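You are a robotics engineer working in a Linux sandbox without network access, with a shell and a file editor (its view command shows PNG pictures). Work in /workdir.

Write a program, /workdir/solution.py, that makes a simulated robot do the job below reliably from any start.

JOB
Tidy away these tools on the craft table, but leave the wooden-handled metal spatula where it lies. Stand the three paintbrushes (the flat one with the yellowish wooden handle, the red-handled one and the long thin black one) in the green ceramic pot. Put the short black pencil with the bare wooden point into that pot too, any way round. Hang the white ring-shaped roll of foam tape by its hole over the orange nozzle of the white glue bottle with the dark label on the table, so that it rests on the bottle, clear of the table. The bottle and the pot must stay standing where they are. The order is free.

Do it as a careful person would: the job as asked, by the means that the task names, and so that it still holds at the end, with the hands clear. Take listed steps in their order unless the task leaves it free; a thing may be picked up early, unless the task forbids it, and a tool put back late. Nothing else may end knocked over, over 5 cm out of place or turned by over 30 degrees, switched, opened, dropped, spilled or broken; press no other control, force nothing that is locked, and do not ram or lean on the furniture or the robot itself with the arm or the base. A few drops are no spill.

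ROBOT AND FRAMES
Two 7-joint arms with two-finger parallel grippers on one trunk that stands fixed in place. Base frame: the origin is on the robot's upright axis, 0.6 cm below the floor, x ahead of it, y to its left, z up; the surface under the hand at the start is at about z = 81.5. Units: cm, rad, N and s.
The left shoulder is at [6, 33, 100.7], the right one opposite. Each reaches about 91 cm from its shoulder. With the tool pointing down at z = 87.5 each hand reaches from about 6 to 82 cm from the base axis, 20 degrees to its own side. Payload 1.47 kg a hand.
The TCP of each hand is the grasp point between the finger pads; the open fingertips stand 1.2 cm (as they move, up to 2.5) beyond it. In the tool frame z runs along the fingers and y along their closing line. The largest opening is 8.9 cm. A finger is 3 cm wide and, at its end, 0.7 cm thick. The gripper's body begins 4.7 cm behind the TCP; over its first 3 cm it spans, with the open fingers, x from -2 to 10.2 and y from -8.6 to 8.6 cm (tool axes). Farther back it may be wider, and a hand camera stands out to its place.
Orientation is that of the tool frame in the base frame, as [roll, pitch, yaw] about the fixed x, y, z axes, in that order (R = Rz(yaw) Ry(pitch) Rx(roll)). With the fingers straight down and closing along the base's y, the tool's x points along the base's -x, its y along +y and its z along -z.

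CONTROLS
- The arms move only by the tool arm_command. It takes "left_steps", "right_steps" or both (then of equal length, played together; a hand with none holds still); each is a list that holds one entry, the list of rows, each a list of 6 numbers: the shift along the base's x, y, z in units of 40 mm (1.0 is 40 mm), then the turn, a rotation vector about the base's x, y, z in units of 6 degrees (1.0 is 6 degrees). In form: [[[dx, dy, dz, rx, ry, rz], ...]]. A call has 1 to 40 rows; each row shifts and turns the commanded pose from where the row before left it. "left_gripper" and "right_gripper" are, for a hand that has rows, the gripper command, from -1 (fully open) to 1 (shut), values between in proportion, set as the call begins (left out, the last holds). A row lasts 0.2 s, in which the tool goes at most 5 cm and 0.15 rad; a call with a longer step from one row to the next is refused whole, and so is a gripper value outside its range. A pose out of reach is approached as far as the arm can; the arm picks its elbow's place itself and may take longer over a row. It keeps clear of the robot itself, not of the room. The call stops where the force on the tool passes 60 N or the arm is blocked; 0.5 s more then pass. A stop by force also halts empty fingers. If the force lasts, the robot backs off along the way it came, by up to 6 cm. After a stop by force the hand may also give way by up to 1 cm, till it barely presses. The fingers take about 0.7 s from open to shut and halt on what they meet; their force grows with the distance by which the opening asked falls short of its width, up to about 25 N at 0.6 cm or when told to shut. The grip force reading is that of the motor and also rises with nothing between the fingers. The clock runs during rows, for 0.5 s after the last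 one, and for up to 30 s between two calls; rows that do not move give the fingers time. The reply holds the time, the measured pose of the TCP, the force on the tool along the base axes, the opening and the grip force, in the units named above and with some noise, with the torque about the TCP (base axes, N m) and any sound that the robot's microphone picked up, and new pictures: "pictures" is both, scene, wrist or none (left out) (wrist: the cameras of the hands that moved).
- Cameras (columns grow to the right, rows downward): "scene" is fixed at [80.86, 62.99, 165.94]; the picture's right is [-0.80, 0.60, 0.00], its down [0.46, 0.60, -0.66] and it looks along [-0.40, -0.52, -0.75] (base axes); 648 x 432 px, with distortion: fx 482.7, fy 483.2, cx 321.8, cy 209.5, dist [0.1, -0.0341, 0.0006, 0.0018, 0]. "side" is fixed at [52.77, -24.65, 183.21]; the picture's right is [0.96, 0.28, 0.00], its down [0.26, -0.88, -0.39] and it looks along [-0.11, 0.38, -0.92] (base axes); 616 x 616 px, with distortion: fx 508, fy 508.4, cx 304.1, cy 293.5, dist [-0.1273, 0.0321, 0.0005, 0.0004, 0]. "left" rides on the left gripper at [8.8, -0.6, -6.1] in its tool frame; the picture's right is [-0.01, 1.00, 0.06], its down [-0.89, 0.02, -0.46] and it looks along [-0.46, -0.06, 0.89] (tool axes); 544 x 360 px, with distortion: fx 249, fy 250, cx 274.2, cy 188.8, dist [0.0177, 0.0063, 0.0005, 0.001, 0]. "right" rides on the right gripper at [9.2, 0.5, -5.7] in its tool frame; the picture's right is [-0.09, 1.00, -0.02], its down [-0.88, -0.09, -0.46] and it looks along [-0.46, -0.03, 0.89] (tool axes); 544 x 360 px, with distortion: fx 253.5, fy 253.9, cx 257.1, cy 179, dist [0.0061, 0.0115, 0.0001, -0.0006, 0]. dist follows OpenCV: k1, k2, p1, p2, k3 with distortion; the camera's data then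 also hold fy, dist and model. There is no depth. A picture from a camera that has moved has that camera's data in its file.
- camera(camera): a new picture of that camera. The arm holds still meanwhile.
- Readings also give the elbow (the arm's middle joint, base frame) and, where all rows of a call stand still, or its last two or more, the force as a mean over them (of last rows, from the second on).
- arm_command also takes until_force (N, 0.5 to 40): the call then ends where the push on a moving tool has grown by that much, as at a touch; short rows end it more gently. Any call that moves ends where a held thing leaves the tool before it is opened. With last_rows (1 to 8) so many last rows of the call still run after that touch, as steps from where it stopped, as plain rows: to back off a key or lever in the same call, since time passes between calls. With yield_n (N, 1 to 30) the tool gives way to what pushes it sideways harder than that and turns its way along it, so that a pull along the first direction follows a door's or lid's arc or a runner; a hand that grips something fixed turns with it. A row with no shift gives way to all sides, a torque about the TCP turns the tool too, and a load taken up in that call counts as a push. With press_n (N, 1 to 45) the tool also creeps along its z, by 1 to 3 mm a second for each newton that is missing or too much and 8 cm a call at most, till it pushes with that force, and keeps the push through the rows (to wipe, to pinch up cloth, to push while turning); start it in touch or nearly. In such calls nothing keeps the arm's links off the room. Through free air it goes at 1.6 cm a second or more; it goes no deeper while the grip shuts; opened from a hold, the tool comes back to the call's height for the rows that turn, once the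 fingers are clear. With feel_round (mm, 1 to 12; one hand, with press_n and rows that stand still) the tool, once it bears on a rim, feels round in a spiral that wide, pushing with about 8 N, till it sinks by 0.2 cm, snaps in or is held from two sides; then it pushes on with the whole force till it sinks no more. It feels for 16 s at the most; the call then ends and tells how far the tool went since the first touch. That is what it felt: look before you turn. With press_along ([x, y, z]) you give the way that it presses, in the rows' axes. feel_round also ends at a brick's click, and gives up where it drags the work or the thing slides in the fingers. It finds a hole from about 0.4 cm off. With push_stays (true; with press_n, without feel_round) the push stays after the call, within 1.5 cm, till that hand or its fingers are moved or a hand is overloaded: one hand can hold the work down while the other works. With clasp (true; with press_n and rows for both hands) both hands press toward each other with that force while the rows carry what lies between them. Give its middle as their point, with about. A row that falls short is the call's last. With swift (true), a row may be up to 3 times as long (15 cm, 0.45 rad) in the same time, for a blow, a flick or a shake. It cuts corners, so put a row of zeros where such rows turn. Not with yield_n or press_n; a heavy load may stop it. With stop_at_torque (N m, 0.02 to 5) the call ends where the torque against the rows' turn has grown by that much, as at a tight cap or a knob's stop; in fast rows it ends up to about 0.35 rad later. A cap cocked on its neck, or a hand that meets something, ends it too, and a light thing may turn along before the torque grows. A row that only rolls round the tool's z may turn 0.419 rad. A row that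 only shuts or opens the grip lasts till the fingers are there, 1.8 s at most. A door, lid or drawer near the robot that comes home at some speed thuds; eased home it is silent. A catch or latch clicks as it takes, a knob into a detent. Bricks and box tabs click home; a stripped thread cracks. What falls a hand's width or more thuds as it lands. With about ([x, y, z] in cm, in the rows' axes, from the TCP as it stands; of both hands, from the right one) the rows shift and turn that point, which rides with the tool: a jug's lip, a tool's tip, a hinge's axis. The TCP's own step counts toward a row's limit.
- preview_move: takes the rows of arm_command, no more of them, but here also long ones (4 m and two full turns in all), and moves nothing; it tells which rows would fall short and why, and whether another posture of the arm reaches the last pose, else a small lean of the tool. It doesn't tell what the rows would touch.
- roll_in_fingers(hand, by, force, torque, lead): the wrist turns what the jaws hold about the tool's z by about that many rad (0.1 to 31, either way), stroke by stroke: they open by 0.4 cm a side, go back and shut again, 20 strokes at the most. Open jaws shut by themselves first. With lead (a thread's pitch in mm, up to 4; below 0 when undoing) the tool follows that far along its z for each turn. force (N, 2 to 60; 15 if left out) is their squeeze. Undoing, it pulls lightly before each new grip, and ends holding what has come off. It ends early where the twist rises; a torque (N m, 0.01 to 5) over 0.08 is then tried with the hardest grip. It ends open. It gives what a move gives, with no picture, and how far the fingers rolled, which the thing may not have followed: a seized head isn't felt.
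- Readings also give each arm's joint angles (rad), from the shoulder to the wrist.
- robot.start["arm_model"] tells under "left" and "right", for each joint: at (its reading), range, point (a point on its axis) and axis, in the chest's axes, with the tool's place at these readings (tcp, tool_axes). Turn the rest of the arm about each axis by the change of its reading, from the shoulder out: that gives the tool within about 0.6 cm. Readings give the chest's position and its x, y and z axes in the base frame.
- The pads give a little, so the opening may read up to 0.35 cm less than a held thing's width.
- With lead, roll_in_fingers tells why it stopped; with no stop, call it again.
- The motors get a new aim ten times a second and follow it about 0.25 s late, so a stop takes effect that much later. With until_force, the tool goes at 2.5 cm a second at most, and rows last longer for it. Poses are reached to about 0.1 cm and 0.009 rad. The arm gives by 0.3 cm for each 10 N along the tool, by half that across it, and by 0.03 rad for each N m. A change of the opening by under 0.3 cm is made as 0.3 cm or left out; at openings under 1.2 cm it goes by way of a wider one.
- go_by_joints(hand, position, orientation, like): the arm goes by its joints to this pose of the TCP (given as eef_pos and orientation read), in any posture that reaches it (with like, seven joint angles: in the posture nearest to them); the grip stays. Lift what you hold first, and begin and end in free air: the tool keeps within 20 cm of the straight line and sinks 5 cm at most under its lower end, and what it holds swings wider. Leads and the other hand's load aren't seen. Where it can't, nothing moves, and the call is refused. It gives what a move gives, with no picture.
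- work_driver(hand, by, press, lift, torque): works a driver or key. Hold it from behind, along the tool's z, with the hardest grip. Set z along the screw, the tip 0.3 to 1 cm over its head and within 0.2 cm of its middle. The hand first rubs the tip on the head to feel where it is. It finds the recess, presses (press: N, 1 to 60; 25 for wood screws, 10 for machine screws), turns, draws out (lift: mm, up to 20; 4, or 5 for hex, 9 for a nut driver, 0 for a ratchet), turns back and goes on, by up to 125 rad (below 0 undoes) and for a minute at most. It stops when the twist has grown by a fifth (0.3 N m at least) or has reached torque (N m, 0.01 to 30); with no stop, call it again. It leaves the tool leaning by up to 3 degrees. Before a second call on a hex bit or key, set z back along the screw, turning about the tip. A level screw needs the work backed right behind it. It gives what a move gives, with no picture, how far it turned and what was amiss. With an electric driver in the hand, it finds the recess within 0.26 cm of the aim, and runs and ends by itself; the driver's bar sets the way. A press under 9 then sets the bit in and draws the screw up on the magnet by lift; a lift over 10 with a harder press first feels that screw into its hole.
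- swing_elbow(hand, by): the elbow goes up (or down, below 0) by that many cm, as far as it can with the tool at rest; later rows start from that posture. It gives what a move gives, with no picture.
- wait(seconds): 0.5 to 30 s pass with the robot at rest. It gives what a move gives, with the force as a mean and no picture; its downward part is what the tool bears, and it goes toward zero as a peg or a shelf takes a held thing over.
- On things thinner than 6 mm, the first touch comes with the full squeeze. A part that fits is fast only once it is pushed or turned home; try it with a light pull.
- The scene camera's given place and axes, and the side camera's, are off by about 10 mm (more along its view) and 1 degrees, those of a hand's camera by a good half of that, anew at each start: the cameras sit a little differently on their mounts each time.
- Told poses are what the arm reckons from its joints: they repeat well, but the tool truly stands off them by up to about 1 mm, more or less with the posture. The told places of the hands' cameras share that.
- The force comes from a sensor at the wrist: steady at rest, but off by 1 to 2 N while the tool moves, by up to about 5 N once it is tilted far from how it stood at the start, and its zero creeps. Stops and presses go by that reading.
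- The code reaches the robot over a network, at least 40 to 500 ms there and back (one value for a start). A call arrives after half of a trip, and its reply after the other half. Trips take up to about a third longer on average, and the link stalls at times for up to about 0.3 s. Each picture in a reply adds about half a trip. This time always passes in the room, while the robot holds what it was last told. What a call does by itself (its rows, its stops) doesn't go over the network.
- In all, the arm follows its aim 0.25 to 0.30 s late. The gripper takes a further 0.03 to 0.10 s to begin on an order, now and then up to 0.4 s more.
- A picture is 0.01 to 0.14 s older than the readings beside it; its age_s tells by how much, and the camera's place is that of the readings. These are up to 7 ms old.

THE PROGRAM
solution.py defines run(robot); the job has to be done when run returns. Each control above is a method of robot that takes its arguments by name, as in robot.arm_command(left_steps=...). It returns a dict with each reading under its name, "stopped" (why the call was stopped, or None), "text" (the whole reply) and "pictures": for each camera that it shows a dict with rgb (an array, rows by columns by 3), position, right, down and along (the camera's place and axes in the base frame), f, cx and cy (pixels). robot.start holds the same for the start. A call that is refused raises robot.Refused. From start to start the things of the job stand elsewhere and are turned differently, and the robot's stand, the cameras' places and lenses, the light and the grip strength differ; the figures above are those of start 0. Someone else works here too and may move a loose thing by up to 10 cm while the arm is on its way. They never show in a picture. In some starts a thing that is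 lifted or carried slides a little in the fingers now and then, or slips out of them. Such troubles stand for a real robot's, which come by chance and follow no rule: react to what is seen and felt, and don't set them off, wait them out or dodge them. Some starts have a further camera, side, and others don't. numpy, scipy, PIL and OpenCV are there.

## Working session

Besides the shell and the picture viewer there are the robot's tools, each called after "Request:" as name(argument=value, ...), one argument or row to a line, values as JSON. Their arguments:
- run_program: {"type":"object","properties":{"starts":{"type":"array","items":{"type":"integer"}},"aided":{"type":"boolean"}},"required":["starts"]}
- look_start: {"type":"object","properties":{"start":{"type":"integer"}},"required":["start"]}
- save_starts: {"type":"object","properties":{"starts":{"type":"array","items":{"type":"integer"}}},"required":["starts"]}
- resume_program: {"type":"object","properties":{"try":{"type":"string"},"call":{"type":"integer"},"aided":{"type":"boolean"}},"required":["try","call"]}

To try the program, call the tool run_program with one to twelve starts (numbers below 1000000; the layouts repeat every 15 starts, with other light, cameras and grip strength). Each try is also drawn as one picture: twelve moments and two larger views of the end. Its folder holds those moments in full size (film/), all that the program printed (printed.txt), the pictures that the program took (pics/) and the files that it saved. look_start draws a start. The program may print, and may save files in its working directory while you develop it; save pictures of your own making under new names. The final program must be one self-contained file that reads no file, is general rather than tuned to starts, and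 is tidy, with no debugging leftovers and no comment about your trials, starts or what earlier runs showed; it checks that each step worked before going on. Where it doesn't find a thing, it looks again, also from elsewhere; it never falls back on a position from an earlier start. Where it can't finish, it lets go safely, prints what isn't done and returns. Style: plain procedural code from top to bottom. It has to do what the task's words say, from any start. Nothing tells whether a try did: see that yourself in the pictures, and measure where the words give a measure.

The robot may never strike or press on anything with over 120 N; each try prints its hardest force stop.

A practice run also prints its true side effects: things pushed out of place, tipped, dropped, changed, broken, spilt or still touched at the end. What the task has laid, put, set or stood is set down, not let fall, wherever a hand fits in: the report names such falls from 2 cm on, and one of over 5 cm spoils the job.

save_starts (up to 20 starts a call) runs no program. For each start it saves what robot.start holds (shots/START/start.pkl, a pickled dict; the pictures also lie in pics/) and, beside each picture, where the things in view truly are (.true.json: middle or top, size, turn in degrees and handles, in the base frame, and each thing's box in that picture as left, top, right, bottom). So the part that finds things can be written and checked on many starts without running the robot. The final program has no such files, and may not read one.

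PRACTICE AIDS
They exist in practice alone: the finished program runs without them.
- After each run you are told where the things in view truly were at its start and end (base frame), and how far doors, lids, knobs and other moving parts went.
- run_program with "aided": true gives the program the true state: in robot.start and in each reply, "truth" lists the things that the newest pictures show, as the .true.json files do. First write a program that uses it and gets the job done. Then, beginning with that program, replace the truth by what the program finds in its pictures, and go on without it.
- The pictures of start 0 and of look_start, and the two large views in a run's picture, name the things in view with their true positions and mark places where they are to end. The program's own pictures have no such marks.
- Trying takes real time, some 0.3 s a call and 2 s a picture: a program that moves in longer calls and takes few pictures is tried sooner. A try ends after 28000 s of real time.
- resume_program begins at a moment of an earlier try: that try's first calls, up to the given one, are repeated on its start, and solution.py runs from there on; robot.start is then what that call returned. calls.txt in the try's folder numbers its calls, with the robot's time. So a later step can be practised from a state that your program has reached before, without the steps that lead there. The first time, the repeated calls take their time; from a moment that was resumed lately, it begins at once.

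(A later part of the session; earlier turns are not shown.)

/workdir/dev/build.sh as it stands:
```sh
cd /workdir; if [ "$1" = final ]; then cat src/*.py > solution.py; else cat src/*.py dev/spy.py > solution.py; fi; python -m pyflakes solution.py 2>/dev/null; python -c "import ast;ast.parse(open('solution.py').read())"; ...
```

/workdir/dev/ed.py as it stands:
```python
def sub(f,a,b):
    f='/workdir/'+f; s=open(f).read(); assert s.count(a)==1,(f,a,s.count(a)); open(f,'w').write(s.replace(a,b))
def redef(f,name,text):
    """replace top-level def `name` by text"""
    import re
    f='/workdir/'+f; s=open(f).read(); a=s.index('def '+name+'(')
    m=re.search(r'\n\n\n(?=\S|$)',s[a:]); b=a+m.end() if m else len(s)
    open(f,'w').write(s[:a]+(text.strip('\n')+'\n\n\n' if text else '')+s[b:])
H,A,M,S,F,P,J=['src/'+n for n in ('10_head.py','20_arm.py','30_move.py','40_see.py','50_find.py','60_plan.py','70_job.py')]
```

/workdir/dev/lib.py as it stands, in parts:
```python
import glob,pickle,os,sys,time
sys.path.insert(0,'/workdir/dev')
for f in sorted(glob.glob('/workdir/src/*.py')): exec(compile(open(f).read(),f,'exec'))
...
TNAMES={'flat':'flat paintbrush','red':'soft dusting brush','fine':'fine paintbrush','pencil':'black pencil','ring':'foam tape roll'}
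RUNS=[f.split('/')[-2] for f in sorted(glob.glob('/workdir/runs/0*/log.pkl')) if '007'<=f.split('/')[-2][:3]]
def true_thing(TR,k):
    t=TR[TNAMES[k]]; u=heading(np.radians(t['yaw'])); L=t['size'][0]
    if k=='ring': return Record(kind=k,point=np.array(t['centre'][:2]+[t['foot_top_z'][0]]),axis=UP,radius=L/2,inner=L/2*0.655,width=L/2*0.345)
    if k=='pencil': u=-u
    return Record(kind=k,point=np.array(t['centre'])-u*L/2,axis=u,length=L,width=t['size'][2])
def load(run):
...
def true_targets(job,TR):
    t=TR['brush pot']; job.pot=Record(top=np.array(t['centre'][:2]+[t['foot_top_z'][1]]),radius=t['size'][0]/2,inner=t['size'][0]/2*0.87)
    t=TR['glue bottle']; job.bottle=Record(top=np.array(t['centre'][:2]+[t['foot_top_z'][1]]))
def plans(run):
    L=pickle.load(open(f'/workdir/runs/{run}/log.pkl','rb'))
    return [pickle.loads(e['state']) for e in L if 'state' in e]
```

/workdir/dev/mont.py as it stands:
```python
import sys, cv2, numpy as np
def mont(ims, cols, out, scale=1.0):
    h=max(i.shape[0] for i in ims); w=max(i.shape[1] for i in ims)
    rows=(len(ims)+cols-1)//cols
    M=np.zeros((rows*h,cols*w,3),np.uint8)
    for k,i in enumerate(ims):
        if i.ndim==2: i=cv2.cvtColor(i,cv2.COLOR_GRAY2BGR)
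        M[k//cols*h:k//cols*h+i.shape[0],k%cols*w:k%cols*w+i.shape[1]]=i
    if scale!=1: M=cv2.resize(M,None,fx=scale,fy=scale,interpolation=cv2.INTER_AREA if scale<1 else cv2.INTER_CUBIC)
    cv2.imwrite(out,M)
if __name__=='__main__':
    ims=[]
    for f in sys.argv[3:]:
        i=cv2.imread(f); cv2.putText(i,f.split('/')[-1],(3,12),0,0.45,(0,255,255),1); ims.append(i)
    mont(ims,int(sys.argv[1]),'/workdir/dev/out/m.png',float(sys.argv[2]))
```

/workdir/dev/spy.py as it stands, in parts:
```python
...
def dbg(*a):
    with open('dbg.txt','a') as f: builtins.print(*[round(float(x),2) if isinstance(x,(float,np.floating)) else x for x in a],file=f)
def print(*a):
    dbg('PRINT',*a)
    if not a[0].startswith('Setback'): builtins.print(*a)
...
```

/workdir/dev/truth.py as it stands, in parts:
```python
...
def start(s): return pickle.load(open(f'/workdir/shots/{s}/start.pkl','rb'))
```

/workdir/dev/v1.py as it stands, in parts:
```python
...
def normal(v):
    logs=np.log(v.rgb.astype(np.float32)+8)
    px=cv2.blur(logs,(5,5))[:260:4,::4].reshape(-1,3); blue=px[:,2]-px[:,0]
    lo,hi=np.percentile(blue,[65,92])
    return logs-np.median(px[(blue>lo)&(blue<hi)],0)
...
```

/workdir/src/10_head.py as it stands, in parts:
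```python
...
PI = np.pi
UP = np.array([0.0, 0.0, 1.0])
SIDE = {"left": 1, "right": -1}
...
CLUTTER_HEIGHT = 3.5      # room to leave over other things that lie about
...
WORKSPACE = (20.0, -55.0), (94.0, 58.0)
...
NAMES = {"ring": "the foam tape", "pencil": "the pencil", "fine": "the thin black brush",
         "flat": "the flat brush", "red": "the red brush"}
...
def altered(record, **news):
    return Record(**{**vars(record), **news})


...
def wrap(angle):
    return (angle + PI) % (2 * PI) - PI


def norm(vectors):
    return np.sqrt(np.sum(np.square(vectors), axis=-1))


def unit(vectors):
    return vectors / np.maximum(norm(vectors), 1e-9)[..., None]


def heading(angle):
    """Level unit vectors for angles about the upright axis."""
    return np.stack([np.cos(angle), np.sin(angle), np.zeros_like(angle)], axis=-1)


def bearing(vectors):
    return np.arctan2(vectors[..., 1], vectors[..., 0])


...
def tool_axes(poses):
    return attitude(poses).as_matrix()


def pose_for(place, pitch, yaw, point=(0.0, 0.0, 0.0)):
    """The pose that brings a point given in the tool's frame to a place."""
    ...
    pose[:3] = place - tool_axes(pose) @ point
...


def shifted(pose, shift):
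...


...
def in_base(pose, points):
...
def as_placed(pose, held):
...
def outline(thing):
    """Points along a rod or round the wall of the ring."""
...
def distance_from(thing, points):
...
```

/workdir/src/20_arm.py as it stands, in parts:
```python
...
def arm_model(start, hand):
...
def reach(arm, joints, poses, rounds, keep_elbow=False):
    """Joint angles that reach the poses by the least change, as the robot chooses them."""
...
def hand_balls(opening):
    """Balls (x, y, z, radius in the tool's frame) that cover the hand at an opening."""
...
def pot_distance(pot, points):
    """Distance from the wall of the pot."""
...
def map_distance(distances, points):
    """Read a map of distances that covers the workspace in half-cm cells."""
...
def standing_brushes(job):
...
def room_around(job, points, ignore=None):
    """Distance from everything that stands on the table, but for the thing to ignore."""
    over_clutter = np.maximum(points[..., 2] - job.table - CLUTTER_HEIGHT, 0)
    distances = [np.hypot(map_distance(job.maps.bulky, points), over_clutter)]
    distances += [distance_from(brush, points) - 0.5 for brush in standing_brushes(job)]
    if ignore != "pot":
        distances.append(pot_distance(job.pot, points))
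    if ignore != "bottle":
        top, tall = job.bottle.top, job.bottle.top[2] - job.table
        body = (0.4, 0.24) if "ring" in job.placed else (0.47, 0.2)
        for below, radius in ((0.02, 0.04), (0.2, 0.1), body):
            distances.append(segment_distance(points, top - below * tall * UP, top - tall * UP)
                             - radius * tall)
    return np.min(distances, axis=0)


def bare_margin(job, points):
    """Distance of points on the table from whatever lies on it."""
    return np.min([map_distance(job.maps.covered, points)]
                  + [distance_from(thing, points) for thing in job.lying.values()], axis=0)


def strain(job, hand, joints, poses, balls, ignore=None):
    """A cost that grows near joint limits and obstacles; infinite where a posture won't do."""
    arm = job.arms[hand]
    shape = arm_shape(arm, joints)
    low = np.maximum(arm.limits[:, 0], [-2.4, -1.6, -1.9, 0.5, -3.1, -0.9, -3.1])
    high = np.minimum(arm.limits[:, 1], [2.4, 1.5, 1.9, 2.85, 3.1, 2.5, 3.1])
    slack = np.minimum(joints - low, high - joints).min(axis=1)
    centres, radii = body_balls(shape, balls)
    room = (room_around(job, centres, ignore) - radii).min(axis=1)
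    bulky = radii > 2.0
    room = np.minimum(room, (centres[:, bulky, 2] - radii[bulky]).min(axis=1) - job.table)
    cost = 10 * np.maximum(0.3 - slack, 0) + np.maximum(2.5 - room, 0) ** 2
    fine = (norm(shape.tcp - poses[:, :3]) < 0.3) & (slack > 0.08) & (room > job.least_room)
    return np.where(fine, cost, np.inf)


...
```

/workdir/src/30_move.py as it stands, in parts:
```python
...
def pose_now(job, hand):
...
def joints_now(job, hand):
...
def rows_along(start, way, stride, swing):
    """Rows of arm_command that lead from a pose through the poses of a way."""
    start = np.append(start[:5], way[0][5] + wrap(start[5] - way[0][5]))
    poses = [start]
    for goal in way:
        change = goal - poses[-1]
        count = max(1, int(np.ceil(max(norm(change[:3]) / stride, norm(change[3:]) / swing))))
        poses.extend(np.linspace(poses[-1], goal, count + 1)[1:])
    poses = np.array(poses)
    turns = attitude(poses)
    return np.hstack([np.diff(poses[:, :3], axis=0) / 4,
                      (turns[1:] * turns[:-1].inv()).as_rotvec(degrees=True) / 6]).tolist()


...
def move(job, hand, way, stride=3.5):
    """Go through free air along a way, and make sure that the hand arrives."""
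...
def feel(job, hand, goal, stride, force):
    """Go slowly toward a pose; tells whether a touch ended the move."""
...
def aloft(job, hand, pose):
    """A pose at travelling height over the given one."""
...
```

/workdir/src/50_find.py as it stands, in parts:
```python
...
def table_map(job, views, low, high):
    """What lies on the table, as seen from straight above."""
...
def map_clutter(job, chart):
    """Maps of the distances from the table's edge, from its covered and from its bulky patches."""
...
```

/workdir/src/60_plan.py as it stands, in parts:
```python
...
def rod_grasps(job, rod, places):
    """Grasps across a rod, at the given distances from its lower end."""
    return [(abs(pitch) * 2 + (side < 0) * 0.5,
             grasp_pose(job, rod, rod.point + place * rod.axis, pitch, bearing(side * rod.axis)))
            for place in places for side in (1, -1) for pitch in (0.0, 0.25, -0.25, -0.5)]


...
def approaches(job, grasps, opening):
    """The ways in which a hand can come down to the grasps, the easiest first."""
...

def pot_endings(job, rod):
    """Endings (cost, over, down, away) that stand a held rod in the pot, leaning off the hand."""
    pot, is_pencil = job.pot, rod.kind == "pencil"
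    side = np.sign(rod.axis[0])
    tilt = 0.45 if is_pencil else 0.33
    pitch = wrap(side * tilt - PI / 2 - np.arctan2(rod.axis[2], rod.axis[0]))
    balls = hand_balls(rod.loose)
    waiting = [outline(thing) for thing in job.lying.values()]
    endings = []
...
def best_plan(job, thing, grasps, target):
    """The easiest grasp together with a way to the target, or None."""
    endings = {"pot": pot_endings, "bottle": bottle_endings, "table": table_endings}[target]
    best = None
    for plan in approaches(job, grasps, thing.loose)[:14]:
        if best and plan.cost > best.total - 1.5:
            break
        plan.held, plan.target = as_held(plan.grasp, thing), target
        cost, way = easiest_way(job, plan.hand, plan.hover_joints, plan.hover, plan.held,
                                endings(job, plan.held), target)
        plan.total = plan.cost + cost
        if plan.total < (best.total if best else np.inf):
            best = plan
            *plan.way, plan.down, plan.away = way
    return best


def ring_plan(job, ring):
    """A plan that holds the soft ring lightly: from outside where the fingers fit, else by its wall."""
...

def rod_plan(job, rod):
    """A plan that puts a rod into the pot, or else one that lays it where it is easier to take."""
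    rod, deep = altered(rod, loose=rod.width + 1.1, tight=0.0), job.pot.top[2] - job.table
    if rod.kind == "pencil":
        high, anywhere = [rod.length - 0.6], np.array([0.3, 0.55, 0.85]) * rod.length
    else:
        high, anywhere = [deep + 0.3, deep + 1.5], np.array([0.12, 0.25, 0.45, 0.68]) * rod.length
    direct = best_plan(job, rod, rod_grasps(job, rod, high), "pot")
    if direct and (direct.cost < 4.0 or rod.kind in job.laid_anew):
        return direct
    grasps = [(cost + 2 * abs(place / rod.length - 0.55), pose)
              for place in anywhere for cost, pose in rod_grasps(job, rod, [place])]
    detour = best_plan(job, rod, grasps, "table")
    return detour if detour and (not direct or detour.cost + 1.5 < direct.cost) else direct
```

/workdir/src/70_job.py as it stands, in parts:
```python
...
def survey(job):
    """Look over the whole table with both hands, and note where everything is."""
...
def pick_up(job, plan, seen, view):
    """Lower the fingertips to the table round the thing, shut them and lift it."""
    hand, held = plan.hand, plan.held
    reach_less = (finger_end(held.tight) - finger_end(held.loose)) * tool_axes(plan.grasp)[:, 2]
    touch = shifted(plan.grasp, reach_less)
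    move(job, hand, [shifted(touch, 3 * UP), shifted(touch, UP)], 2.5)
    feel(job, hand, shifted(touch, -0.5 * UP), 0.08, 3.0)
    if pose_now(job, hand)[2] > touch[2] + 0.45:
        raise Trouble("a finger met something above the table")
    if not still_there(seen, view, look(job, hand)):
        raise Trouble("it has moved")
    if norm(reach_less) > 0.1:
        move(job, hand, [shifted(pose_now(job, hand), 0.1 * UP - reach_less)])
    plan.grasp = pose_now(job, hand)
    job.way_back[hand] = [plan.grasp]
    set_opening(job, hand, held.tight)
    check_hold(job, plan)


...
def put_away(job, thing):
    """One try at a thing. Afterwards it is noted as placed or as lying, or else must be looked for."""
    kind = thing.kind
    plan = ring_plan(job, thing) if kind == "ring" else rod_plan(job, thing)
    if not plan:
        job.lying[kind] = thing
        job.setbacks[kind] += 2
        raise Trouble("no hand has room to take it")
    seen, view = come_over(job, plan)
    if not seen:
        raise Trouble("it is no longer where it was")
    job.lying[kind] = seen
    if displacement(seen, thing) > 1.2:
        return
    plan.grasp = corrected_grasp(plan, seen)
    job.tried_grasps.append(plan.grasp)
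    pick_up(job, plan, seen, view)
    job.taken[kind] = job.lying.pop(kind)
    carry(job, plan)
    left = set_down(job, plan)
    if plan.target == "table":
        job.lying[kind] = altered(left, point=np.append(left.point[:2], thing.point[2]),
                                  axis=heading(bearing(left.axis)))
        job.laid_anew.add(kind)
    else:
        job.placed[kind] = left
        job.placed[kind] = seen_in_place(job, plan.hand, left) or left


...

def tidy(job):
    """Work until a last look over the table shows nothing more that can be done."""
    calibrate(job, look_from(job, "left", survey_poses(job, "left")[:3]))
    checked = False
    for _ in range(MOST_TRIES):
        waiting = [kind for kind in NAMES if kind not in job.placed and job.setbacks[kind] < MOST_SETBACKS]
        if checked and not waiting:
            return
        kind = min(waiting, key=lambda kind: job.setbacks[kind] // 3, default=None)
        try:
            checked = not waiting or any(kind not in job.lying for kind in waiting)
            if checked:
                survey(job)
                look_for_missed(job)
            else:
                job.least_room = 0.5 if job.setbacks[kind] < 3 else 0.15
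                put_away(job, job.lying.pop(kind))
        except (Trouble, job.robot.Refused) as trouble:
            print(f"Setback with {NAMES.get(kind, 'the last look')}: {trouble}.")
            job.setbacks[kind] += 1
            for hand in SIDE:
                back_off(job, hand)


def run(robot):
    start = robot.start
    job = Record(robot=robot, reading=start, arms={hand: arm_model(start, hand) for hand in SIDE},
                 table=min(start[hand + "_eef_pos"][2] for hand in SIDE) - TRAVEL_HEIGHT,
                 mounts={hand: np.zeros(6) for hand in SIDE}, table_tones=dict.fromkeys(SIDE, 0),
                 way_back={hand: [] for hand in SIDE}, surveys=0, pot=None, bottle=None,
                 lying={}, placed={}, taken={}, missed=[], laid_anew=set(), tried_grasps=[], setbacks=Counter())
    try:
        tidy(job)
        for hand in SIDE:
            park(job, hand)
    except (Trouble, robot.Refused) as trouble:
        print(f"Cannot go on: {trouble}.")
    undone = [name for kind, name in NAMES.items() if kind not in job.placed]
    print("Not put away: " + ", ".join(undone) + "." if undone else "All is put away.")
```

```bash
cd /workdir && cat > /tmp/e3.py <<'E'
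import sys; sys.path.insert(0,'/workdir/dev')
from ed import *
sub(M,'''    start = np.append(start[:5], way[0][5] + wrap(start[5] - way[0][5]))
    poses = [start]
    for goal in way:
        change = goal - poses[-1]
''','''    poses = [start]
    for goal in way:
        change = goal - poses[-1]
        change[5] = wrap(change[5])
''')
sub(M,'np.linspace(poses[-1], goal, count + 1)','np.linspace(poses[-1], poses[-1] + change, count + 1)')
sub(A,'''    over_clutter = np.maximum(points[..., 2] - job.table - CLUTTER_HEIGHT, 0)
    distances = [np.hypot(map_distance(job.maps.bulky, points), over_clutter)]
    distances += [''','''    distances = [''')
sub(A,'Distance from everything that stands on the table, but for the thing to ignore.','Distance from the pot, the brushes in it and the bottle, but for the one to ignore.')
sub(A,'def bare_margin(job','''def room_below(job, points):
    """Distance from the table and from the bulky things on it."""
    height = points[..., 2] - job.table
    return np.minimum(height, np.hypot(map_distance(job.maps.bulky, points), np.maximum(height - CLUTTER_HEIGHT, 0)))


def bare_margin(job''')
sub(A,'''    bulky = radii > 2.0
    room = np.minimum(room, (centres[:, bulky, 2] - radii[bulky]).min(axis=1) - job.table)
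''','''    stout = radii > 1.0
    room = np.minimum(room, (room_below(job, centres[:, stout]) - radii[stout]).min(axis=1))
''')
sub(P,'for pitch in (0.0, 0.25, -0.25, -0.5)]','for pitch in (0.0, 0.25, -0.25, -0.5, -0.75)]')
redef(P,'pot_endings','''
def pot_ending(job, rod, toward, tilt, lane):
    """An ending (cost, over, down, away) that stands a held rod in the pot, leaning off the hand."""
    pot, side, balls = job.pot, np.sign(rod.axis[0]), hand_balls(rod.loose)
    pitch = wrap(side * tilt - PI / 2 - np.arctan2(rod.axis[2], rod.axis[0]))
    yaw = toward + (side < 0) * PI
    aside = lane * pot.inner * heading(toward + PI / 2)
    back = np.sqrt((pot.inner - 1.0) ** 2 - aside @ aside) * heading(toward)
    mouth, foot = pot.top + 0.7 * aside + 2.5 * UP, np.append(pot.top[:2], job.table + 0.8) + aside - back
    down = pose_for(foot, pitch, yaw, rod.point)
    lifts = np.arange(0.0, 8.0, 0.2)
    centres = in_base(down, balls[:, :3]) + lifts[:, None, None] * UP
    short = max(lifts[(pot_distance(pot, centres) - balls[:, 3]).min(axis=1) < 0.3], default=-0.2) + 0.2
    down = shifted(down, short * UP)
    standing = as_placed(down, rod)
    swept = np.vstack([outline(standing), np.linspace(mouth, foot, 20)])
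    cost = 0.5 * abs(toward) + (2 * short if short < 1.3 else np.inf)
    cost += sum(3 * max(1.0 - distance_from(other, swept).min(), 0) for other in standing_brushes(job))
    cost += 0.5 * max(2.5 - (room_around(job, centres[::10], "pot") - balls[:, 3]).min(), 0)
    if rod.kind != "pencil":
        under_head = np.append(pot.top[:2], job.table) + 7.0 * heading(toward)
        cost += sum(0.4 * max(10 - distance_from(other, under_head), 0) for other in job.lying.values())
    return cost, pose_for(mouth, pitch, yaw, rod.point), down, shifted(down, UP - 6 * tool_axes(down)[:, 2])


def pot_endings(job, rod):
    """For each direction and tilt, the best ending of those through different lanes of the pot."""
    tilts, lanes = ([0.3, 0.45], [0.0]) if rod.kind == "pencil" else ([0.17, 0.33], [-0.4, 0.4, 0.0])
    endings = [min((pot_ending(job, rod, toward, tilt, lane) for lane in lanes), key=lambda ending: ending[0])
               for toward in np.radians(np.arange(-140, 141, 20)) for tilt in tilts]
    return [ending for ending in endings if np.isfinite(ending[0])]
''')
sub(P,'''    for plan in approaches(job, grasps, thing.loose)[:14]:
        if best and plan.cost > best.total - 1.5:
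''','''    for rank, plan in enumerate(approaches(job, grasps, thing.loose)):
        if best and plan.cost + 1.5 + 0.1 * rank > best.total:
''')
sub(P,'''            *plan.way, plan.down, plan.away = way
''','''            *plan.way, plan.down, plan.away = np.insert(way, 2, (way[1] + way[2]) / 2, axis=0)
''')
redef(P,'rod_plan','''
def pot_plan(job, rod):
    deep = job.pot.top[2] - job.table
    places = [rod.length - 0.6] if rod.kind == "pencil" else [deep + 1.3, deep + 2.5, deep + 0.2]
    return best_plan(job, rod, rod_grasps(job, rod, places), "pot")


def rod_plan(job, rod):
    """A plan that puts a rod into the pot, or else one that lays it where that is easier."""
    rod = altered(rod, loose=rod.width + 1.1, tight=0.0)
    direct = pot_plan(job, rod)
    if direct and direct.total < 7.0 and direct.cost < 3.0:
        return direct
    grasps = [(cost + 2 * abs(share - 0.55), pose) for share in (0.06, 0.2, 0.4, 0.6, 0.78)
              for cost, pose in rod_grasps(job, rod, [max(share * rod.length, 2.5 * (rod.kind == "pencil"))])]
    detour = best_plan(job, rod, grasps, "table")
    then = detour and pot_plan(job, as_placed(detour.down, detour.held))
    return detour if then and (not direct or detour.total / 2 + then.total + 1.5 < direct.total) else direct
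''')
sub(J,'        job.laid_anew.add(kind)\n','        job.setbacks[kind] += 0.5\n')
sub(J,' laid_anew=set(),','')
sub(J,'''    move(job, hand, [shifted(touch, 3 * UP), shifted(touch, UP)], 2.5)
    feel(job, hand, shifted(touch, -0.5 * UP), 0.08, 3.0)
''','''    move(job, hand, [shifted(touch, (CLUTTER_HEIGHT + 0.5) * UP)], 2.5)
    if not feel(job, hand, shifted(touch, 0.7 * UP), 0.35, 4.0):
        feel(job, hand, shifted(touch, -0.5 * UP), 0.08, 3.0)
''')
sub(J,'''kind = min(waiting, key=lambda kind: job.setbacks[kind] // 3, default=None)''','''kind = min(waiting, key=lambda kind: turn_of(job, kind), default=None)''')
sub(J,'def tidy(job):','''def turn_of(job, kind):
    """Ring and pencil come first, then the brushes from the pot outward; what has failed waits."""
    is_brush = kind in job.lying and kind not in ("ring", "pencil")
    return job.setbacks[kind] // 4, norm(outline(job.lying[kind])[7] - job.pot.top) if is_brush else 0.0


def tidy(job):''')
E
python /tmp/e3.py
cat > dev/sim.py <<'E'
from lib import *
import copy
c='out/layouts.pkl'
if not os.path.exists(c):
    L=[]
    for r in [r for r in RUNS if r[:3] in('009','010') and r!='009_start102']:
        job,views=load(r); T=job.survey[0].truth
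        T={t['name']:t for t in pickle.load(open(f'/workdir/runs/{r}/log.pkl','rb'))[0]['truth']}; T={**job.survey[-1].truth,**T}
        true_targets(job,T); job.placed={}; job.lying={k:true_thing(job.survey[-1].truth,k) for k in TNAMES}
        job.maps=map_clutter(job,table_map(job,job.survey,*WORKSPACE)); job.survey=None; job.lying={k:true_thing(T,k) for k in TNAMES}
        job.arms={h:arm_model(job.reading,h) for h in SIDE}; job.name=r[-3:]; L.append(job)
    pickle.dump(L,open(c,'wb'))
L=pickle.load(open(c,'rb'))
def shove(job,t,rng):
    for _ in range(50):
        d=rng.uniform(2,9)*heading(rng.uniform(-PI,PI)); n=altered(t,point=t.point+d)
        if t.kind!='ring':
            m=n.point+n.axis*n.length/2; n.axis=heading(bearing(n.axis)+rng.normal(0,.3)); n.point=m-n.axis*n.length/2
        o=outline(n)
        if min(bare_margin(job,o).min(),room_around(job,o).min())>1.5 and map_distance(job.maps.edge,o.mean(0))>3: return n
    return t
def sim(seed):
    rng=np.random.default_rng(seed); job=copy.deepcopy(L[seed%15]); job.setbacks=Counter(); job.tried_grasps=[]; out=[]; moved=set(); t0=time.time()
    while job.lying:
        k=min([k for k in NAMES if k in job.lying],key=lambda k:turn_of(job,k)); t=job.lying.pop(k)
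        if seed>=15 and k not in moved and rng.random()<0.6: t=shove(job,t,rng)
        moved.add(k)
        for job.least_room in (0.5,0.15):
            p=ring_plan(job,t) if k=='ring' else rod_plan(job,t)
            if p: break
        if not p or job.setbacks[k]>1.5: out.append(k+':FAIL'); pickle.dump((job,t),open(f'out/fail_{seed}_{k}.pkl','wb')); continue
        out.append(f"{k[:3]}{'>T' if p.target=='table' else ''}{'W' if k=='ring' and p.held.loose<5 else ''}{'!' if job.least_room<.5 else ''} {p.cost:.0f}/{p.total:.0f}")
        left=as_placed(p.down,p.held)
        if p.target=='table': job.lying[k]=altered(left,point=left.point+0.3*UP); job.setbacks[k]+=.5; continue
        if k!='ring':
            b=bearing(left.axis)+rng.normal(0,.3 if rng.random()<.9 else 1.2); r=job.pot.inner-t.width/2
            left.point=np.append(job.pot.top[:2],job.table+.6)-r*heading(b)*rng.uniform(.6,1); left.axis=unit(job.pot.top+r*heading(b)-left.point)
        job.placed[k]=left
    print(seed,job.name,' | '.join(out),round(time.time()-t0),flush=True)
if __name__=='__main__':
    for s in range(int(sys.argv[1]),int(sys.argv[2])): sim(s)
E
cd dev; export OMP_NUM_THREADS=1 OPENBLAS_NUM_THREADS=1; python sim.py 0 0; (python sim.py 0 15 > out/s1.txt 2>&1 & python sim.py 15 30 > out/s2.txt 2>&1; wait); cat out/s1.txt out/s2.txt
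```

```text
0 101 rin 0/1 | pen 0/4 | red 0/1 | fla 0/3 | fin>T 1/2 | fin 0/3 25
1 103 rin 0/1 | pen>T 1/3 | pen 0/3 | red 0/1 | fla 1/5 | fin 1/6 21
2 104 rin 0/1 | pen 0/4 | fla 0/1 | red 1/4 | fin 2/6 22
3 105 rin 0/1 | pen 0/3 | red 2/6 | fla 0/3 | fin 0/5 16
4 106 rin 0/3 | pen 0/3 | fla 0/1 | fin>T 3/4 | fin 0/2 | red 0/3 17
5 107 rin 0/1 | pen 0/3 | red 0/1 | fla 2/4 | fin>T 1/1 | fin 0/6 42
6 108 rin 0/1 | pen 0/4 | fla 0/1 | red 0/3 | fin>T 2/2 | fin 0/6 30
7 109 rin 0/1 | pen>T 1/2 | pen 0/3 | fin 1/2 | red 0/2 | fla 0/6 20
8 110 rin 2/3 | pen 0/3 | fla 0/1 | red 1/3 | fin>T 1/3 | fin 1/4 20
9 102 rin 0/1 | pen 2/3 | red 0/1 | fla 0/4 | fin 1/5 13
10 111 rin 0/1 | pen 0/4 | red 0/1 | fla 1/5 | fin 2/6 17
11 112 rin 2/3 | pen 0/4 | red 0/2 | fla 0/4 | fin 2/5 13
12 113 rin 0/1 | pen 0/4 | fla 0/1 | fin 1/3 | red 0/3 11
13 114 rin 0/1 | pen 0/3 | fin 1/2 | fla 0/3 | red 0/2 10
14 115 rin 0/1 | pen 0/4 | red 0/1 | fla 0/5 | fin>T 1/2 | fin 0/4 25
15 101 rin 0/1 | pen 0/4 | red 0/1 | fla 0/3 | fin>T 1/2 | fin 0/4 31
16 103 rin 0/1 | pen>T 0/2 | pen 0/3 | red 0/1 | fla 0/4 | fin>T 1/1 | fin 0/4 43
17 104 rin 0/1 | pen 0/4 | fla 0/1 | red 0/4 | fin 0/4 21
18 105 rin 0/1 | pen 0/3 | red 0/2 | fla 0/3 | fin 1/4 11
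19 106 rin 0/3 | pen 0/3 | fla 0/1 | fin>T 3/4 | fin 0/2 | red 0/6 24
20 107 rin 0/1 | pen 0/3 | red 0/1 | fla 0/4 | fin 0/6 20
21 108 rin 0/1 | pen 0/4 | fla 0/1 | red 0/3 | fin>T 1/2 | fin 0/5 35
22 109 rin 0/1 | pen>T 1/2 | pen 0/3 | fin 1/2 | red 0/2 | fla 0/3 14
23 110 rin 2/3 | pen 0/3 | fla 0/1 | red 1/4 | fin>T 1/3 | fin 1/3 19
24 102 rin 0/1 | pen 0/4 | red 0/1 | fla 0/4 | fin>T 3/4 | fin 0/7 33
25 111 rin 0/1 | pen 0/4 | red 0/1 | fla 2/7 | fin 1/4 20
26 112 rin 0/1 | pen 0/4 | red 0/1 | fla 1/5 | fin 2/7 19
27 113 rin 0/1 | pen 0/4 | fla 0/1 | fin 1/3 | red 0/4 12
28 114 rin 0/1 | pen 0/3 | fin 0/1 | fla 0/2 | red 0/2 5
29 115 rin 0/2 | pen 0/4 | red 0/1 | fla 0/5 | fin 1/5 15
```

```bash
cd /workdir && sh dev/build.sh; cd dev; export OMP_NUM_THREADS=1 OPENBLAS_NUM_THREADS=1; nohup nice python sim.py 30 150 > out/s3.txt 2>&1 &
cat > /workdir/dev/sum.sh <<'E'
cd /workdir/runs; for d in $1_*; do echo "== $d"; grep -E "PRINT|CRASH" $d/dbg.txt | grep -v "All is" | cut -c7-200 | sort | uniq -c; done
E
```

```text
1372 solution.py
```

Request:
run_program(
  starts=[120,122,125,126,127,128,129,130],
)

```text
start 120: the program ran to its end; ended at 560 s after 314 calls; force stops 0; side effects: none; picture: runs/016_start120/film.png
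truly, at the start (base frame, cm): paste spatula middle [74.7, 19.0, 82.3], turned -140.0 degrees; flat paintbrush middle [38.5, -9.3, 81.9], turned 84.0 degrees; brush pot middle [57.5, -11.4, 86.4], turned 96.0 degrees; soft dusting brush middle [67.4, -13.7, 82.0], turned 102.0 degrees; fine paintbrush middle [71.4, 24.5, 81.8], turned 30.0 degrees; black pencil middle [54.6, 9.4, 81.8], turned -113.0 degrees; foam tape roll middle [47.6, 17.5, 81.9], turned 48.0 degrees; glue bottle middle [49.9, 43.0, 90.0], turned -149.0 degrees
truly, at the end (base frame, cm): paste spatula middle [74.7, 19.0, 82.3], turned -140.0 degrees; flat paintbrush middle [59.7, -11.9, 90.6], turned -5.0 degrees; brush pot middle [57.5, -11.4, 86.4], turned 96.0 degrees; soft dusting brush middle [59.3, -10.6, 90.0], turned -13.0 degrees; fine paintbrush middle [59.0, -12.6, 90.7], turned 13.0 degrees; black pencil middle [57.5, -11.1, 85.7], turned 166.0 degrees; foam tape roll middle [50.1, 42.9, 92.4], turned 52.0 degrees; glue bottle middle [50.0, 43.0, 90.0], turned -148.0 degrees; paper hat cutout middle [53.4, 64.0, 81.6], turned 142.0 degrees; fox card middle [57.3, 60.2, 81.5], turned -34.0 degrees
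All is put away.

start 122: the program ran to its end; ended at 558 s after 242 calls; force stops 0; side effects: none; picture: runs/016_start122/film.png
truly, at the start (base frame, cm): paste spatula middle [76.6, 2.5, 72.4], turned -152.0 degrees; flat paintbrush middle [37.6, -29.7, 72.1], turned 83.0 degrees; brush pot middle [55.5, -29.1, 76.1], turned -24.0 degrees; soft dusting brush middle [62.4, -21.5, 72.2], turned 84.0 degrees; fine paintbrush middle [74.7, 8.0, 72.0], turned 18.0 degrees; black pencil middle [42.9, -13.5, 72.0], turned 96.0 degrees; foam tape roll middle [58.6, 7.2, 72.1], turned -153.0 degrees; glue bottle middle [63.5, 18.6, 79.2], turned -162.0 degrees; sponge middle [69.1, -35.1, 73.2]
truly, at the end (base frame, cm): paste spatula middle [76.6, 2.5, 72.4], turned -152.0 degrees; flat paintbrush middle [55.9, -26.9, 80.3], turned 37.0 degrees; brush pot middle [55.5, -29.1, 76.1], turned -24.0 degrees; soft dusting brush middle [56.4, -27.9, 79.1], turned 53.0 degrees; fine paintbrush middle [57.2, -28.3, 79.6], turned 52.0 degrees; black pencil middle [56.6, -29.4, 76.2], turned 151.0 degrees; foam tape roll middle [63.2, 18.4, 81.4], turned -122.0 degrees; glue bottle middle [63.3, 18.4, 79.2], turned -161.0 degrees
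All is put away.

start 125: the program ran to its end; ended at 418 s after 224 calls; force stops 0; side effects: none; picture: runs/016_start125/film.png
truly, at the start (base frame, cm): paste spatula middle [84.6, 5.2, 80.7], turned -149.0 degrees; flat paintbrush middle [57.9, -19.6, 80.4], turned -109.0 degrees; brush pot middle [57.0, -5.0, 84.9], turned 170.0 degrees; soft dusting brush middle [71.9, -23.9, 80.5], turned -67.0 degrees; fine paintbrush middle [82.4, 11.1, 80.3], turned 20.0 degrees; black pencil middle [41.9, -18.4, 80.3], turned 106.0 degrees; foam tape roll middle [50.4, 3.1, 80.4], turned 92.0 degrees; glue bottle middle [53.7, 14.0, 88.3], turned -162.0 degrees
truly, at the end (base frame, cm): paste spatula middle [84.6, 5.2, 80.7], turned -149.0 degrees; flat paintbrush middle [59.3, -5.6, 89.0], turned -10.0 degrees; brush pot middle [57.1, -5.0, 84.9], turned 170.0 degrees; soft dusting brush middle [58.9, -4.3, 88.4], turned -13.0 degrees; fine paintbrush middle [58.7, -6.2, 89.1], turned 14.0 degrees; black pencil middle [57.1, -5.7, 84.2], turned -177.0 degrees; foam tape roll middle [53.6, 14.2, 90.7], turned 99.0 degrees; glue bottle middle [53.7, 14.0, 88.3], turned -162.0 degrees
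All is put away.

start 126: the program ran to its end; ended at 339 s after 166 calls; force stops 0; side effects: none; picture: runs/016_start126/film.png
truly, at the start (base frame, cm): paste spatula middle [73.2, 10.5, 74.1], turned -146.0 degrees; flat paintbrush middle [62.6, -20.0, 73.8], turned -96.0 degrees; brush pot middle [48.0, -15.3, 77.9], turned 118.0 degrees; soft dusting brush middle [35.6, -16.3, 73.9], turned 60.0 degrees; fine paintbrush middle [70.8, 15.8, 73.7], turned 23.0 degrees; black pencil middle [52.3, 7.0, 73.7], turned 72.0 degrees; foam tape roll middle [40.1, 7.2, 73.8], turned 90.0 degrees; glue bottle middle [48.7, 20.7, 81.2], turned -167.0 degrees
truly, at the end (base frame, cm): paste spatula middle [73.2, 10.5, 74.1], turned -146.0 degrees; flat paintbrush middle [48.5, -17.6, 82.0], turned -44.0 degrees; brush pot middle [48.0, -15.3, 77.9], turned 118.0 degrees; soft dusting brush middle [49.3, -14.4, 81.0], turned 44.0 degrees; fine paintbrush middle [49.0, -13.2, 81.8], turned 28.0 degrees; black pencil middle [48.4, -14.6, 77.3], turned 143.0 degrees; foam tape roll middle [48.8, 20.7, 83.4], turned 90.0 degrees; glue bottle middle [48.7, 20.7, 81.2], turned -167.0 degrees; sponge middle [71.9, -24.0, 74.9]; small sorting dish middle [69.4, -2.3, 74.6], turned -46.0 degrees; snow paint jar lid middle [78.4, -7.8, 79.3], turned -130.0 degrees; snow paint jar middle [78.4, -7.8, 76.3], turned -130.0 degrees; clear wrapper middle [64.9, 17.7, 74.0], its own corners [[61.8, 18.5, 73.4], [62.5, 15.7, 73.8], [67.6, 18.5, 73.4], [67.2, 19.3, 75.1]], 73% lying open
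Cannot go on: the left hand stopped on its way (out of reach).
Not put away: the thin black brush.

start 127: the program ran to its end; ended at 439 s after 222 calls; force stops 0; side effects: none; picture: runs/016_start127/film.png
truly, at the start (base frame, cm): paste spatula middle [76.1, 9.2, 74.8], turned -147.0 degrees; flat paintbrush middle [64.1, -20.0, 74.5], turned -87.0 degrees; brush pot middle [57.0, -1.9, 78.6], turned -90.0 degrees; soft dusting brush middle [48.4, -11.8, 74.6], turned 82.0 degrees; fine paintbrush middle [73.8, 14.6, 74.4], turned 23.0 degrees; black pencil middle [41.4, -13.4, 74.4], turned 62.0 degrees; foam tape roll middle [48.1, 7.8, 74.5], turned 164.0 degrees; glue bottle middle [49.5, 15.4, 82.1], turned 19.0 degrees
truly, at the end (base frame, cm): paste spatula middle [76.1, 9.2, 74.8], turned -147.0 degrees; flat paintbrush middle [59.2, -1.8, 82.6], turned 26.0 degrees; brush pot middle [57.0, -1.9, 78.6], turned -90.0 degrees; soft dusting brush middle [58.1, -0.7, 81.8], turned 26.0 degrees; fine paintbrush middle [57.9, 0.2, 82.3], turned 28.0 degrees; black pencil middle [57.0, -2.1, 78.0], turned -155.0 degrees; foam tape roll middle [49.6, 15.1, 84.4], turned 150.0 degrees; glue bottle middle [49.5, 15.4, 82.1], turned 19.0 degrees
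All is put away.

start 128: the program ran to its end; ended at 472 s after 225 calls; force stops 0; side effects: none; picture: runs/016_start128/film.png
truly, at the start (base frame, cm): paste spatula middle [77.7, 8.6, 82.5], turned -146.0 degrees; flat paintbrush middle [65.1, -23.9, 82.3], turned -79.0 degrees; brush pot middle [53.9, -0.8, 86.8], turned 55.0 degrees; soft dusting brush middle [37.3, -27.2, 82.4], turned 54.0 degrees; fine paintbrush middle [75.0, 14.5, 82.1], turned 24.0 degrees; black pencil middle [48.4, -19.8, 82.2], turned -36.0 degrees; foam tape roll middle [40.3, 4.5, 82.3], turned 74.0 degrees; glue bottle middle [59.6, 23.0, 90.6], turned -143.0 degrees
truly, at the end (base frame, cm): paste spatula middle [77.7, 8.6, 82.5], turned -146.0 degrees; flat paintbrush middle [56.2, -0.8, 91.0], turned 5.0 degrees; brush pot middle [53.9, -0.8, 86.8], turned 55.0 degrees; soft dusting brush middle [55.3, 0.5, 90.3], turned 15.0 degrees; fine paintbrush middle [56.0, -1.7, 90.5], turned 5.0 degrees; black pencil middle [54.3, -1.1, 86.0], turned -116.0 degrees; foam tape roll middle [59.8, 23.2, 93.1], turned 79.0 degrees; glue bottle middle [59.7, 23.1, 90.6], turned -143.0 degrees
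All is put away.

start 129: the program ran to its end; ended at 391 s after 205 calls; force stops 0; side effects: none; picture: runs/016_start129/film.png
truly, at the start (base frame, cm): paste spatula middle [76.6, 2.9, 81.1], turned -152.0 degrees; flat paintbrush middle [61.6, -23.5, 80.7], turned -101.0 degrees; brush pot middle [58.9, 6.9, 85.2], turned 152.0 degrees; soft dusting brush middle [31.0, -33.5, 80.8], turned 54.0 degrees; fine paintbrush middle [74.5, 8.9, 80.6], turned 17.0 degrees; black pencil middle [36.6, 0.0, 80.6], turned 156.0 degrees; foam tape roll middle [42.0, 13.4, 80.7], turned -74.0 degrees; glue bottle middle [53.3, 15.3, 88.6], turned -31.0 degrees; clear wrapper middle [68.4, 11.0, 80.8], its own corners [[64.9, 11.8, 80.3], [65.8, 9.0, 80.5], [71.5, 11.4, 80.5], [71.4, 12.7, 80.3]], 77% lying open
truly, at the end (base frame, cm): paste spatula middle [76.6, 2.9, 81.1], turned -152.0 degrees; flat paintbrush middle [59.1, 9.0, 89.4], turned 81.0 degrees; brush pot middle [59.0, 7.0, 85.2], turned 153.0 degrees; soft dusting brush middle [59.9, 8.0, 88.8], turned 84.0 degrees; fine paintbrush middle [60.3, 9.0, 88.9], turned 24.0 degrees; black pencil middle [58.8, 7.0, 84.4], turned -129.0 degrees; foam tape roll middle [53.0, 14.6, 90.8], turned -27.0 degrees; glue bottle middle [53.3, 15.3, 88.6], turned -31.0 degrees
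All is put away.

start 130: the program ran to its end; ended at 467 s after 227 calls; force stops 0; side effects: none; picture: runs/016_start130/film.png
truly, at the start (base frame, cm): paste spatula middle [76.0, 9.5, 73.7], turned -146.0 degrees; flat paintbrush middle [46.9, -21.3, 73.5], turned -156.0 degrees; brush pot middle [54.8, -1.6, 77.5], turned 25.0 degrees; soft dusting brush middle [64.6, -18.9, 73.5], turned 117.0 degrees; fine paintbrush middle [73.5, 14.9, 73.3], turned 24.0 degrees; black pencil middle [40.3, -10.5, 73.4], turned 35.0 degrees; foam tape roll middle [41.1, 1.7, 73.4], turned -82.0 degrees; glue bottle middle [58.5, 18.4, 81.2], turned 178.0 degrees; clear wrapper middle [67.5, 16.6, 73.5], its own corners [[64.3, 16.9, 73.0], [65.1, 14.6, 73.0], [70.6, 17.0, 73.0], [70.2, 18.4, 73.1]], 73% lying open
truly, at the end (base frame, cm): paste spatula middle [76.0, 9.5, 73.7], turned -146.0 degrees; flat paintbrush middle [54.1, 0.7, 81.8], turned 63.0 degrees; brush pot middle [54.8, -1.6, 77.5], turned 26.0 degrees; soft dusting brush middle [55.2, -0.1, 80.6], turned 78.0 degrees; fine paintbrush middle [55.3, -0.7, 81.4], turned 101.0 degrees; black pencil middle [55.9, -1.8, 77.6], turned 144.0 degrees; foam tape roll middle [58.6, 18.4, 83.5], turned -73.0 degrees; glue bottle middle [58.5, 18.4, 81.2], turned 177.0 degrees
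All is put away.
```

```bash
cd /workdir && sh dev/sum.sh 016; tail -14 runs/016_start126/dbg.txt | cut -c1-200; grep -c . dev/out/s3.txt; grep -E "FAIL|!|W" dev/out/s3.txt
```

```text
== 016_start120
      2 Setback with the red brush: it slipped out of the fingers.
== 016_start122
      1 Setback with the foam tape: it has moved.
== 016_start125
== 016_start126
      1 Cannot go on: the left hand stopped on its way (out of reach).
      1 Not put away: the thin black brush.
      1 Setback with the thin black brush: the left hand stopped on its way (out of reach).
== 016_start127
      1 Setback with the foam tape: a finger met something above the table.
== 016_start128
      1 Setback with the pencil: it is not in the fingers.
== 016_start129
== 016_start130
PLAN fine ('left', 'pot', array([73.95, 16.99, 76.18,  0.  , -0.25,  0.41]), 1.7, 9.6, 1.7) cpu 29.85 T 263.0
  grip fine hover 1.7 1.68 0.0
  hover fine hover fine ('fine', array([63.22, 12.35, 73.79]), 23, 1.14, 0.0) [0.89] 0.04
  feel fine down False [-0.06  0.01 -0.01] [-0.1 -0.7  0.6]
  feel fine down True [-0.1  -0.04  0.52] [-0.2 -0.3  1.3]
  change fine down 0.0
  grip fine down 0.0 0.59 26.6
  hold fine down 0.59 26.6
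  hold fine over 0.59 26.4
  feel fine over False [ 0.12 -0.12  0.03] [-0.4 -2.3  0.3]
  grip fine over 1.63 1.6 0.0
PRINT Setback with the thin black brush: the left hand stopped on its way (out of reach).
PRINT Cannot go on: the left hand stopped on its way (out of reach).
PRINT Not put away: the thin black brush.
40
```

```bash
cd /workdir/dev && cat >> spy.py <<'E'
_move=move
def move(job,hand,way,*a):
    try: _move(job,hand,way,*a)
    except Trouble as e:
        dbg('  MOVEFAIL',hand,'at',pose_now(job,hand),'goal',way[-1],'q',joints_now(job,hand),job.reading['text'][:250].replace('\n','|')); raise
E
cat > p2.py <<'E'
from lib import *
job,t,p=plans('016_start126')[-1]
W=list(p.way)+[p.down,p.away,aloft(job,p.hand,p.away)]; q=p.hover_joints[None]
for a,b in zip(W,W[1:]):
    for k,s in enumerate(np.linspace(0,1,21)[1:]):
        q=reach(job.arms[p.hand],q,(a+(b-a)*s)[None],3)
    print('   ',b,q[0])
print(job.arms['left'].limits.T)
E
python p2.py; tail -5 ../runs/016_start126/calls.txt
```

```text
    [73.47 17.13 99.18  0.   -0.25  0.41] [ 0.26  0.65  0.03  1.11 -0.19  1.19  0.75]
    [ 60.41   1.16 101.18   0.    -0.95   0.38] [ 0.84  0.28 -0.1   1.82 -1.12  0.92  1.8 ]
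    [ 47.35 -14.8  103.18   0.    -1.65   0.35] [ 1.31  0.63 -0.06  1.61 -1.58  1.63  2.24]
    [ 47.35 -14.8   96.87   0.    -1.65   0.35] [ 1.31  0.75 -0.05  1.6  -1.57  1.63  2.34]
    [ 45.72 -15.01  86.25   0.    -1.65   0.35] [ 1.32  0.98 -0.04  1.51 -1.54  1.66  2.48]
    [ 40.1  -17.06  86.78   0.    -1.65   0.35] [ 1.4   0.99  0.01  1.48 -1.48  1.75  2.46]
    [ 40.1  -17.06 105.49   0.    -0.6    0.35] [ 0.99  0.41  0.28  1.38 -0.72  1.43  1.71]
[[-3.05 -2.02 -3.05 -0.05 -3.05 -1.66 -3.05]
 [ 3.05  2.06  3.05  3.16  3.05  3.11  3.05]]
162 332.2 s arm_command
163 334.2 s arm_command
164 337.1 s arm_command
165 337.9 s arm_command
166 338.7 s arm_command
```

View /workdir/runs/016_start126/film.png

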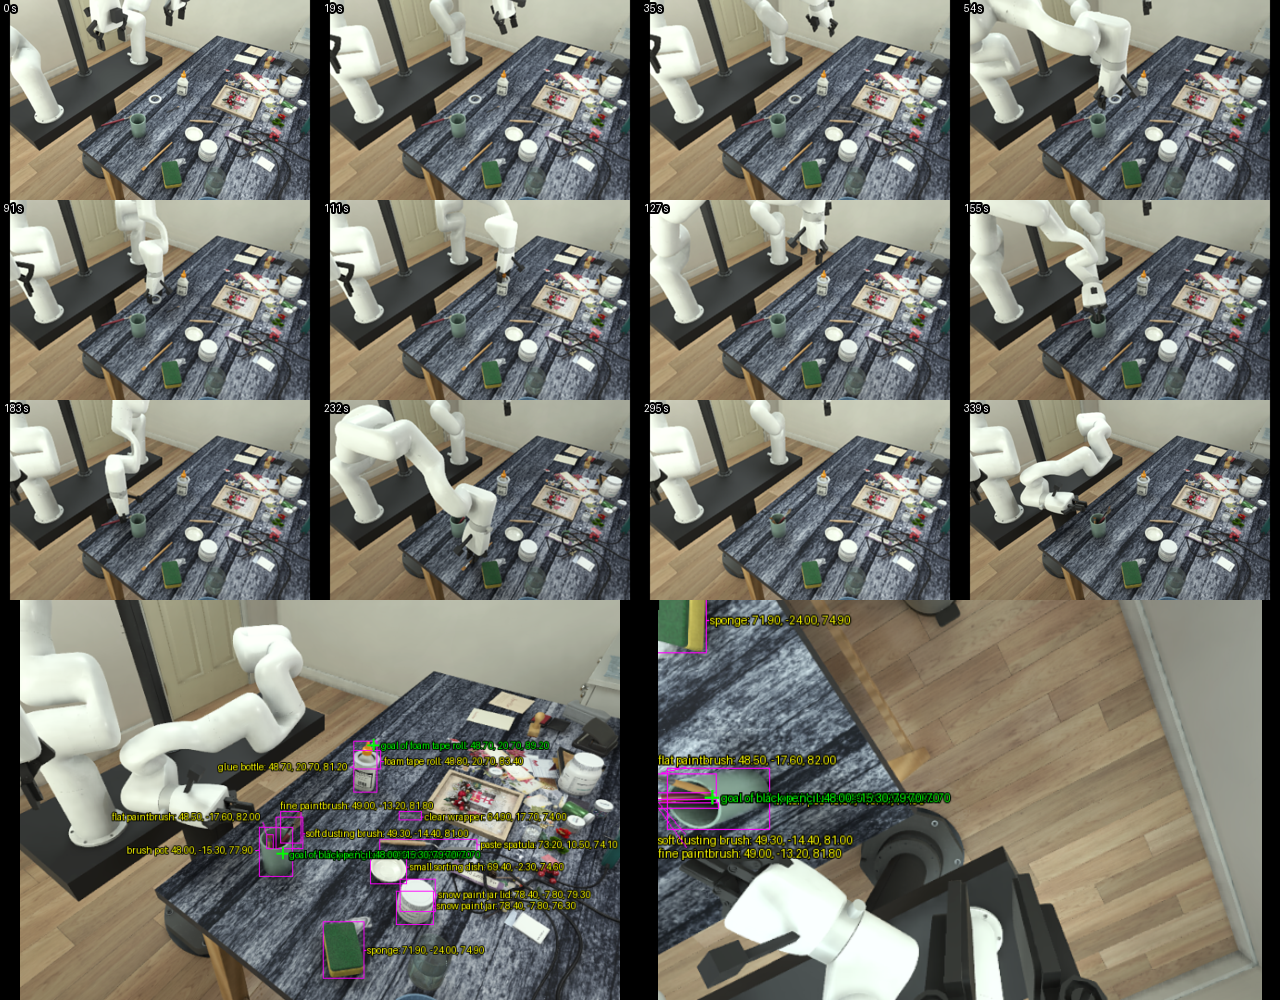

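```bash
cd /workdir && grep -B5 -A9 "finger met" runs/016_start127/dbg.txt | cut -c1-170;  grep -B7 -A4 "not in the fingers" runs/016_start128/dbg.txt | cut -c1-170; grep -B1 slipped runs/016_start120/dbg.txt | cut -c1-170; grep -E "found .* red" runs/016_start120/dbg.txt
cat src/10_head.py src/20_arm.py src/30_move.py > solution.py; cat >> solution.py <<'E'
def run(robot):
    job=Record(robot=robot,reading=robot.wait(seconds=0.5)); p=pose_now(job,'left')
    for d in ([-8,-3,0],[-3,0,18],[3,0,25]):
        r=robot.preview_move(left_steps=[rows_along(p,[shifted(p,np.array(d))],1.0,0.1)])
        print({k:v for k,v in r.items() if k!='pictures'})
E
```

```text
PLAN ring ('right', 'bottle', array([48.15,  8.28, 76.45,  0.  ,  0.25,  4.71]), 1.7, 3.4, 8.3) cpu 1.04 T 61.6
  grip ring hover 8.3 8.28 0.2
  hover ring hover ring ('ring', array([48.1 ,  7.96, 74.12]), 0, 1.24, 3.71) [0.99] 0.16
  feel ring down False [-0.01 -0.03  0.01] [-0.1 -0.4  1.5]
  feel ring down True [ 0.   -0.04  1.09] [-0.7  0.6  2. ]
PRINT Setback with the foam tape: a finger met something above the table.
PLAN ring ('left', 'bottle', array([48.26,  8.35, 76.42,  0.  ,  0.25,  4.32]), 2.8, 4.7, 8.4) cpu 1.33 T 100.8
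  grip ring hover 8.41 8.4 0.1
  hover ring hover ring ('ring', array([56.41,  9.6 , 74.12]), 0, 0.99, 3.73) [0.99] 8.48
PLAN ring ('left', 'bottle', array([56.1 ,  9.9 , 76.41,  0.  ,  0.25,  5.5 ]), 1.1, 2.3, 8.5) cpu 0.72 T 113.7
  grip ring hover 8.46 8.4 0.1
  hover ring hover ring ('ring', array([55.81,  9.47, 74.12]), 0, 1.24, 3.75) [0.99] 0.63
  feel ring down False [ 0.    0.04 -0.05] [0.1 0.  0.3]
  feel ring down True [0.06 0.04 0.56] [-0.1  0.6  1.3]
  ring_shows ring down 1.0
  grip pencil hover 1.8 1.76 0.0
  hover pencil hover pencil ('pencil', array([ 52.3 , -22.59,  82.18]), 144, 1.11, 0.0) [0.86] 0.11
  feel pencil down False [-0.    0.01  0.07] [ 0.  -0.5  0.1]
  feel pencil down True [-0.    0.05  0.5 ] [ 0.3 -0.5  0.2]
  change pencil down 1.0
  grip pencil down 0.0 0.0 23.1
  hold pencil down 0.0 23.1
PRINT Setback with the pencil: it is not in the fingers.
  BACK right [ 45.18 -17.27  84.33   0.     0.01   2.5 ] 0.0 1 T 172.5
PLAN pencil ('left', 'pot', array([ 45.16, -17.32,  84.63,   0.  ,  -0.5 ,  -0.64]), 2.5, 4.6, 1.8) cpu 1.55 T 176.1
  grip pencil hover 1.8 1.8 0.0
  hover pencil hover pencil ('pencil', array([ 60.97, -20.45,  82.18]), 137, 0.92, 0.0) [0.92] 9.82
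  hold red down 1.12 27.5
PRINT Setback with the red brush: it slipped out of the fingers.
--
  hold red over 0.64 2.2
PRINT Setback with the red brush: it slipped out of the fingers.
 found survey red ('red', array([ 69.29, -22.31,  82.04]), 103, 0.97, 0.0) [0.97] 
 found again1 red ('red', array([ 65.02, -23.99,  82.04]), 102, 0.77, 0.0) [0.77] 
 found again2 red ('red', array([45.47, -0.71, 82.04]), 89, 0.86, 0.0) [0.86] 
 found again3 red None [0.22] 
```

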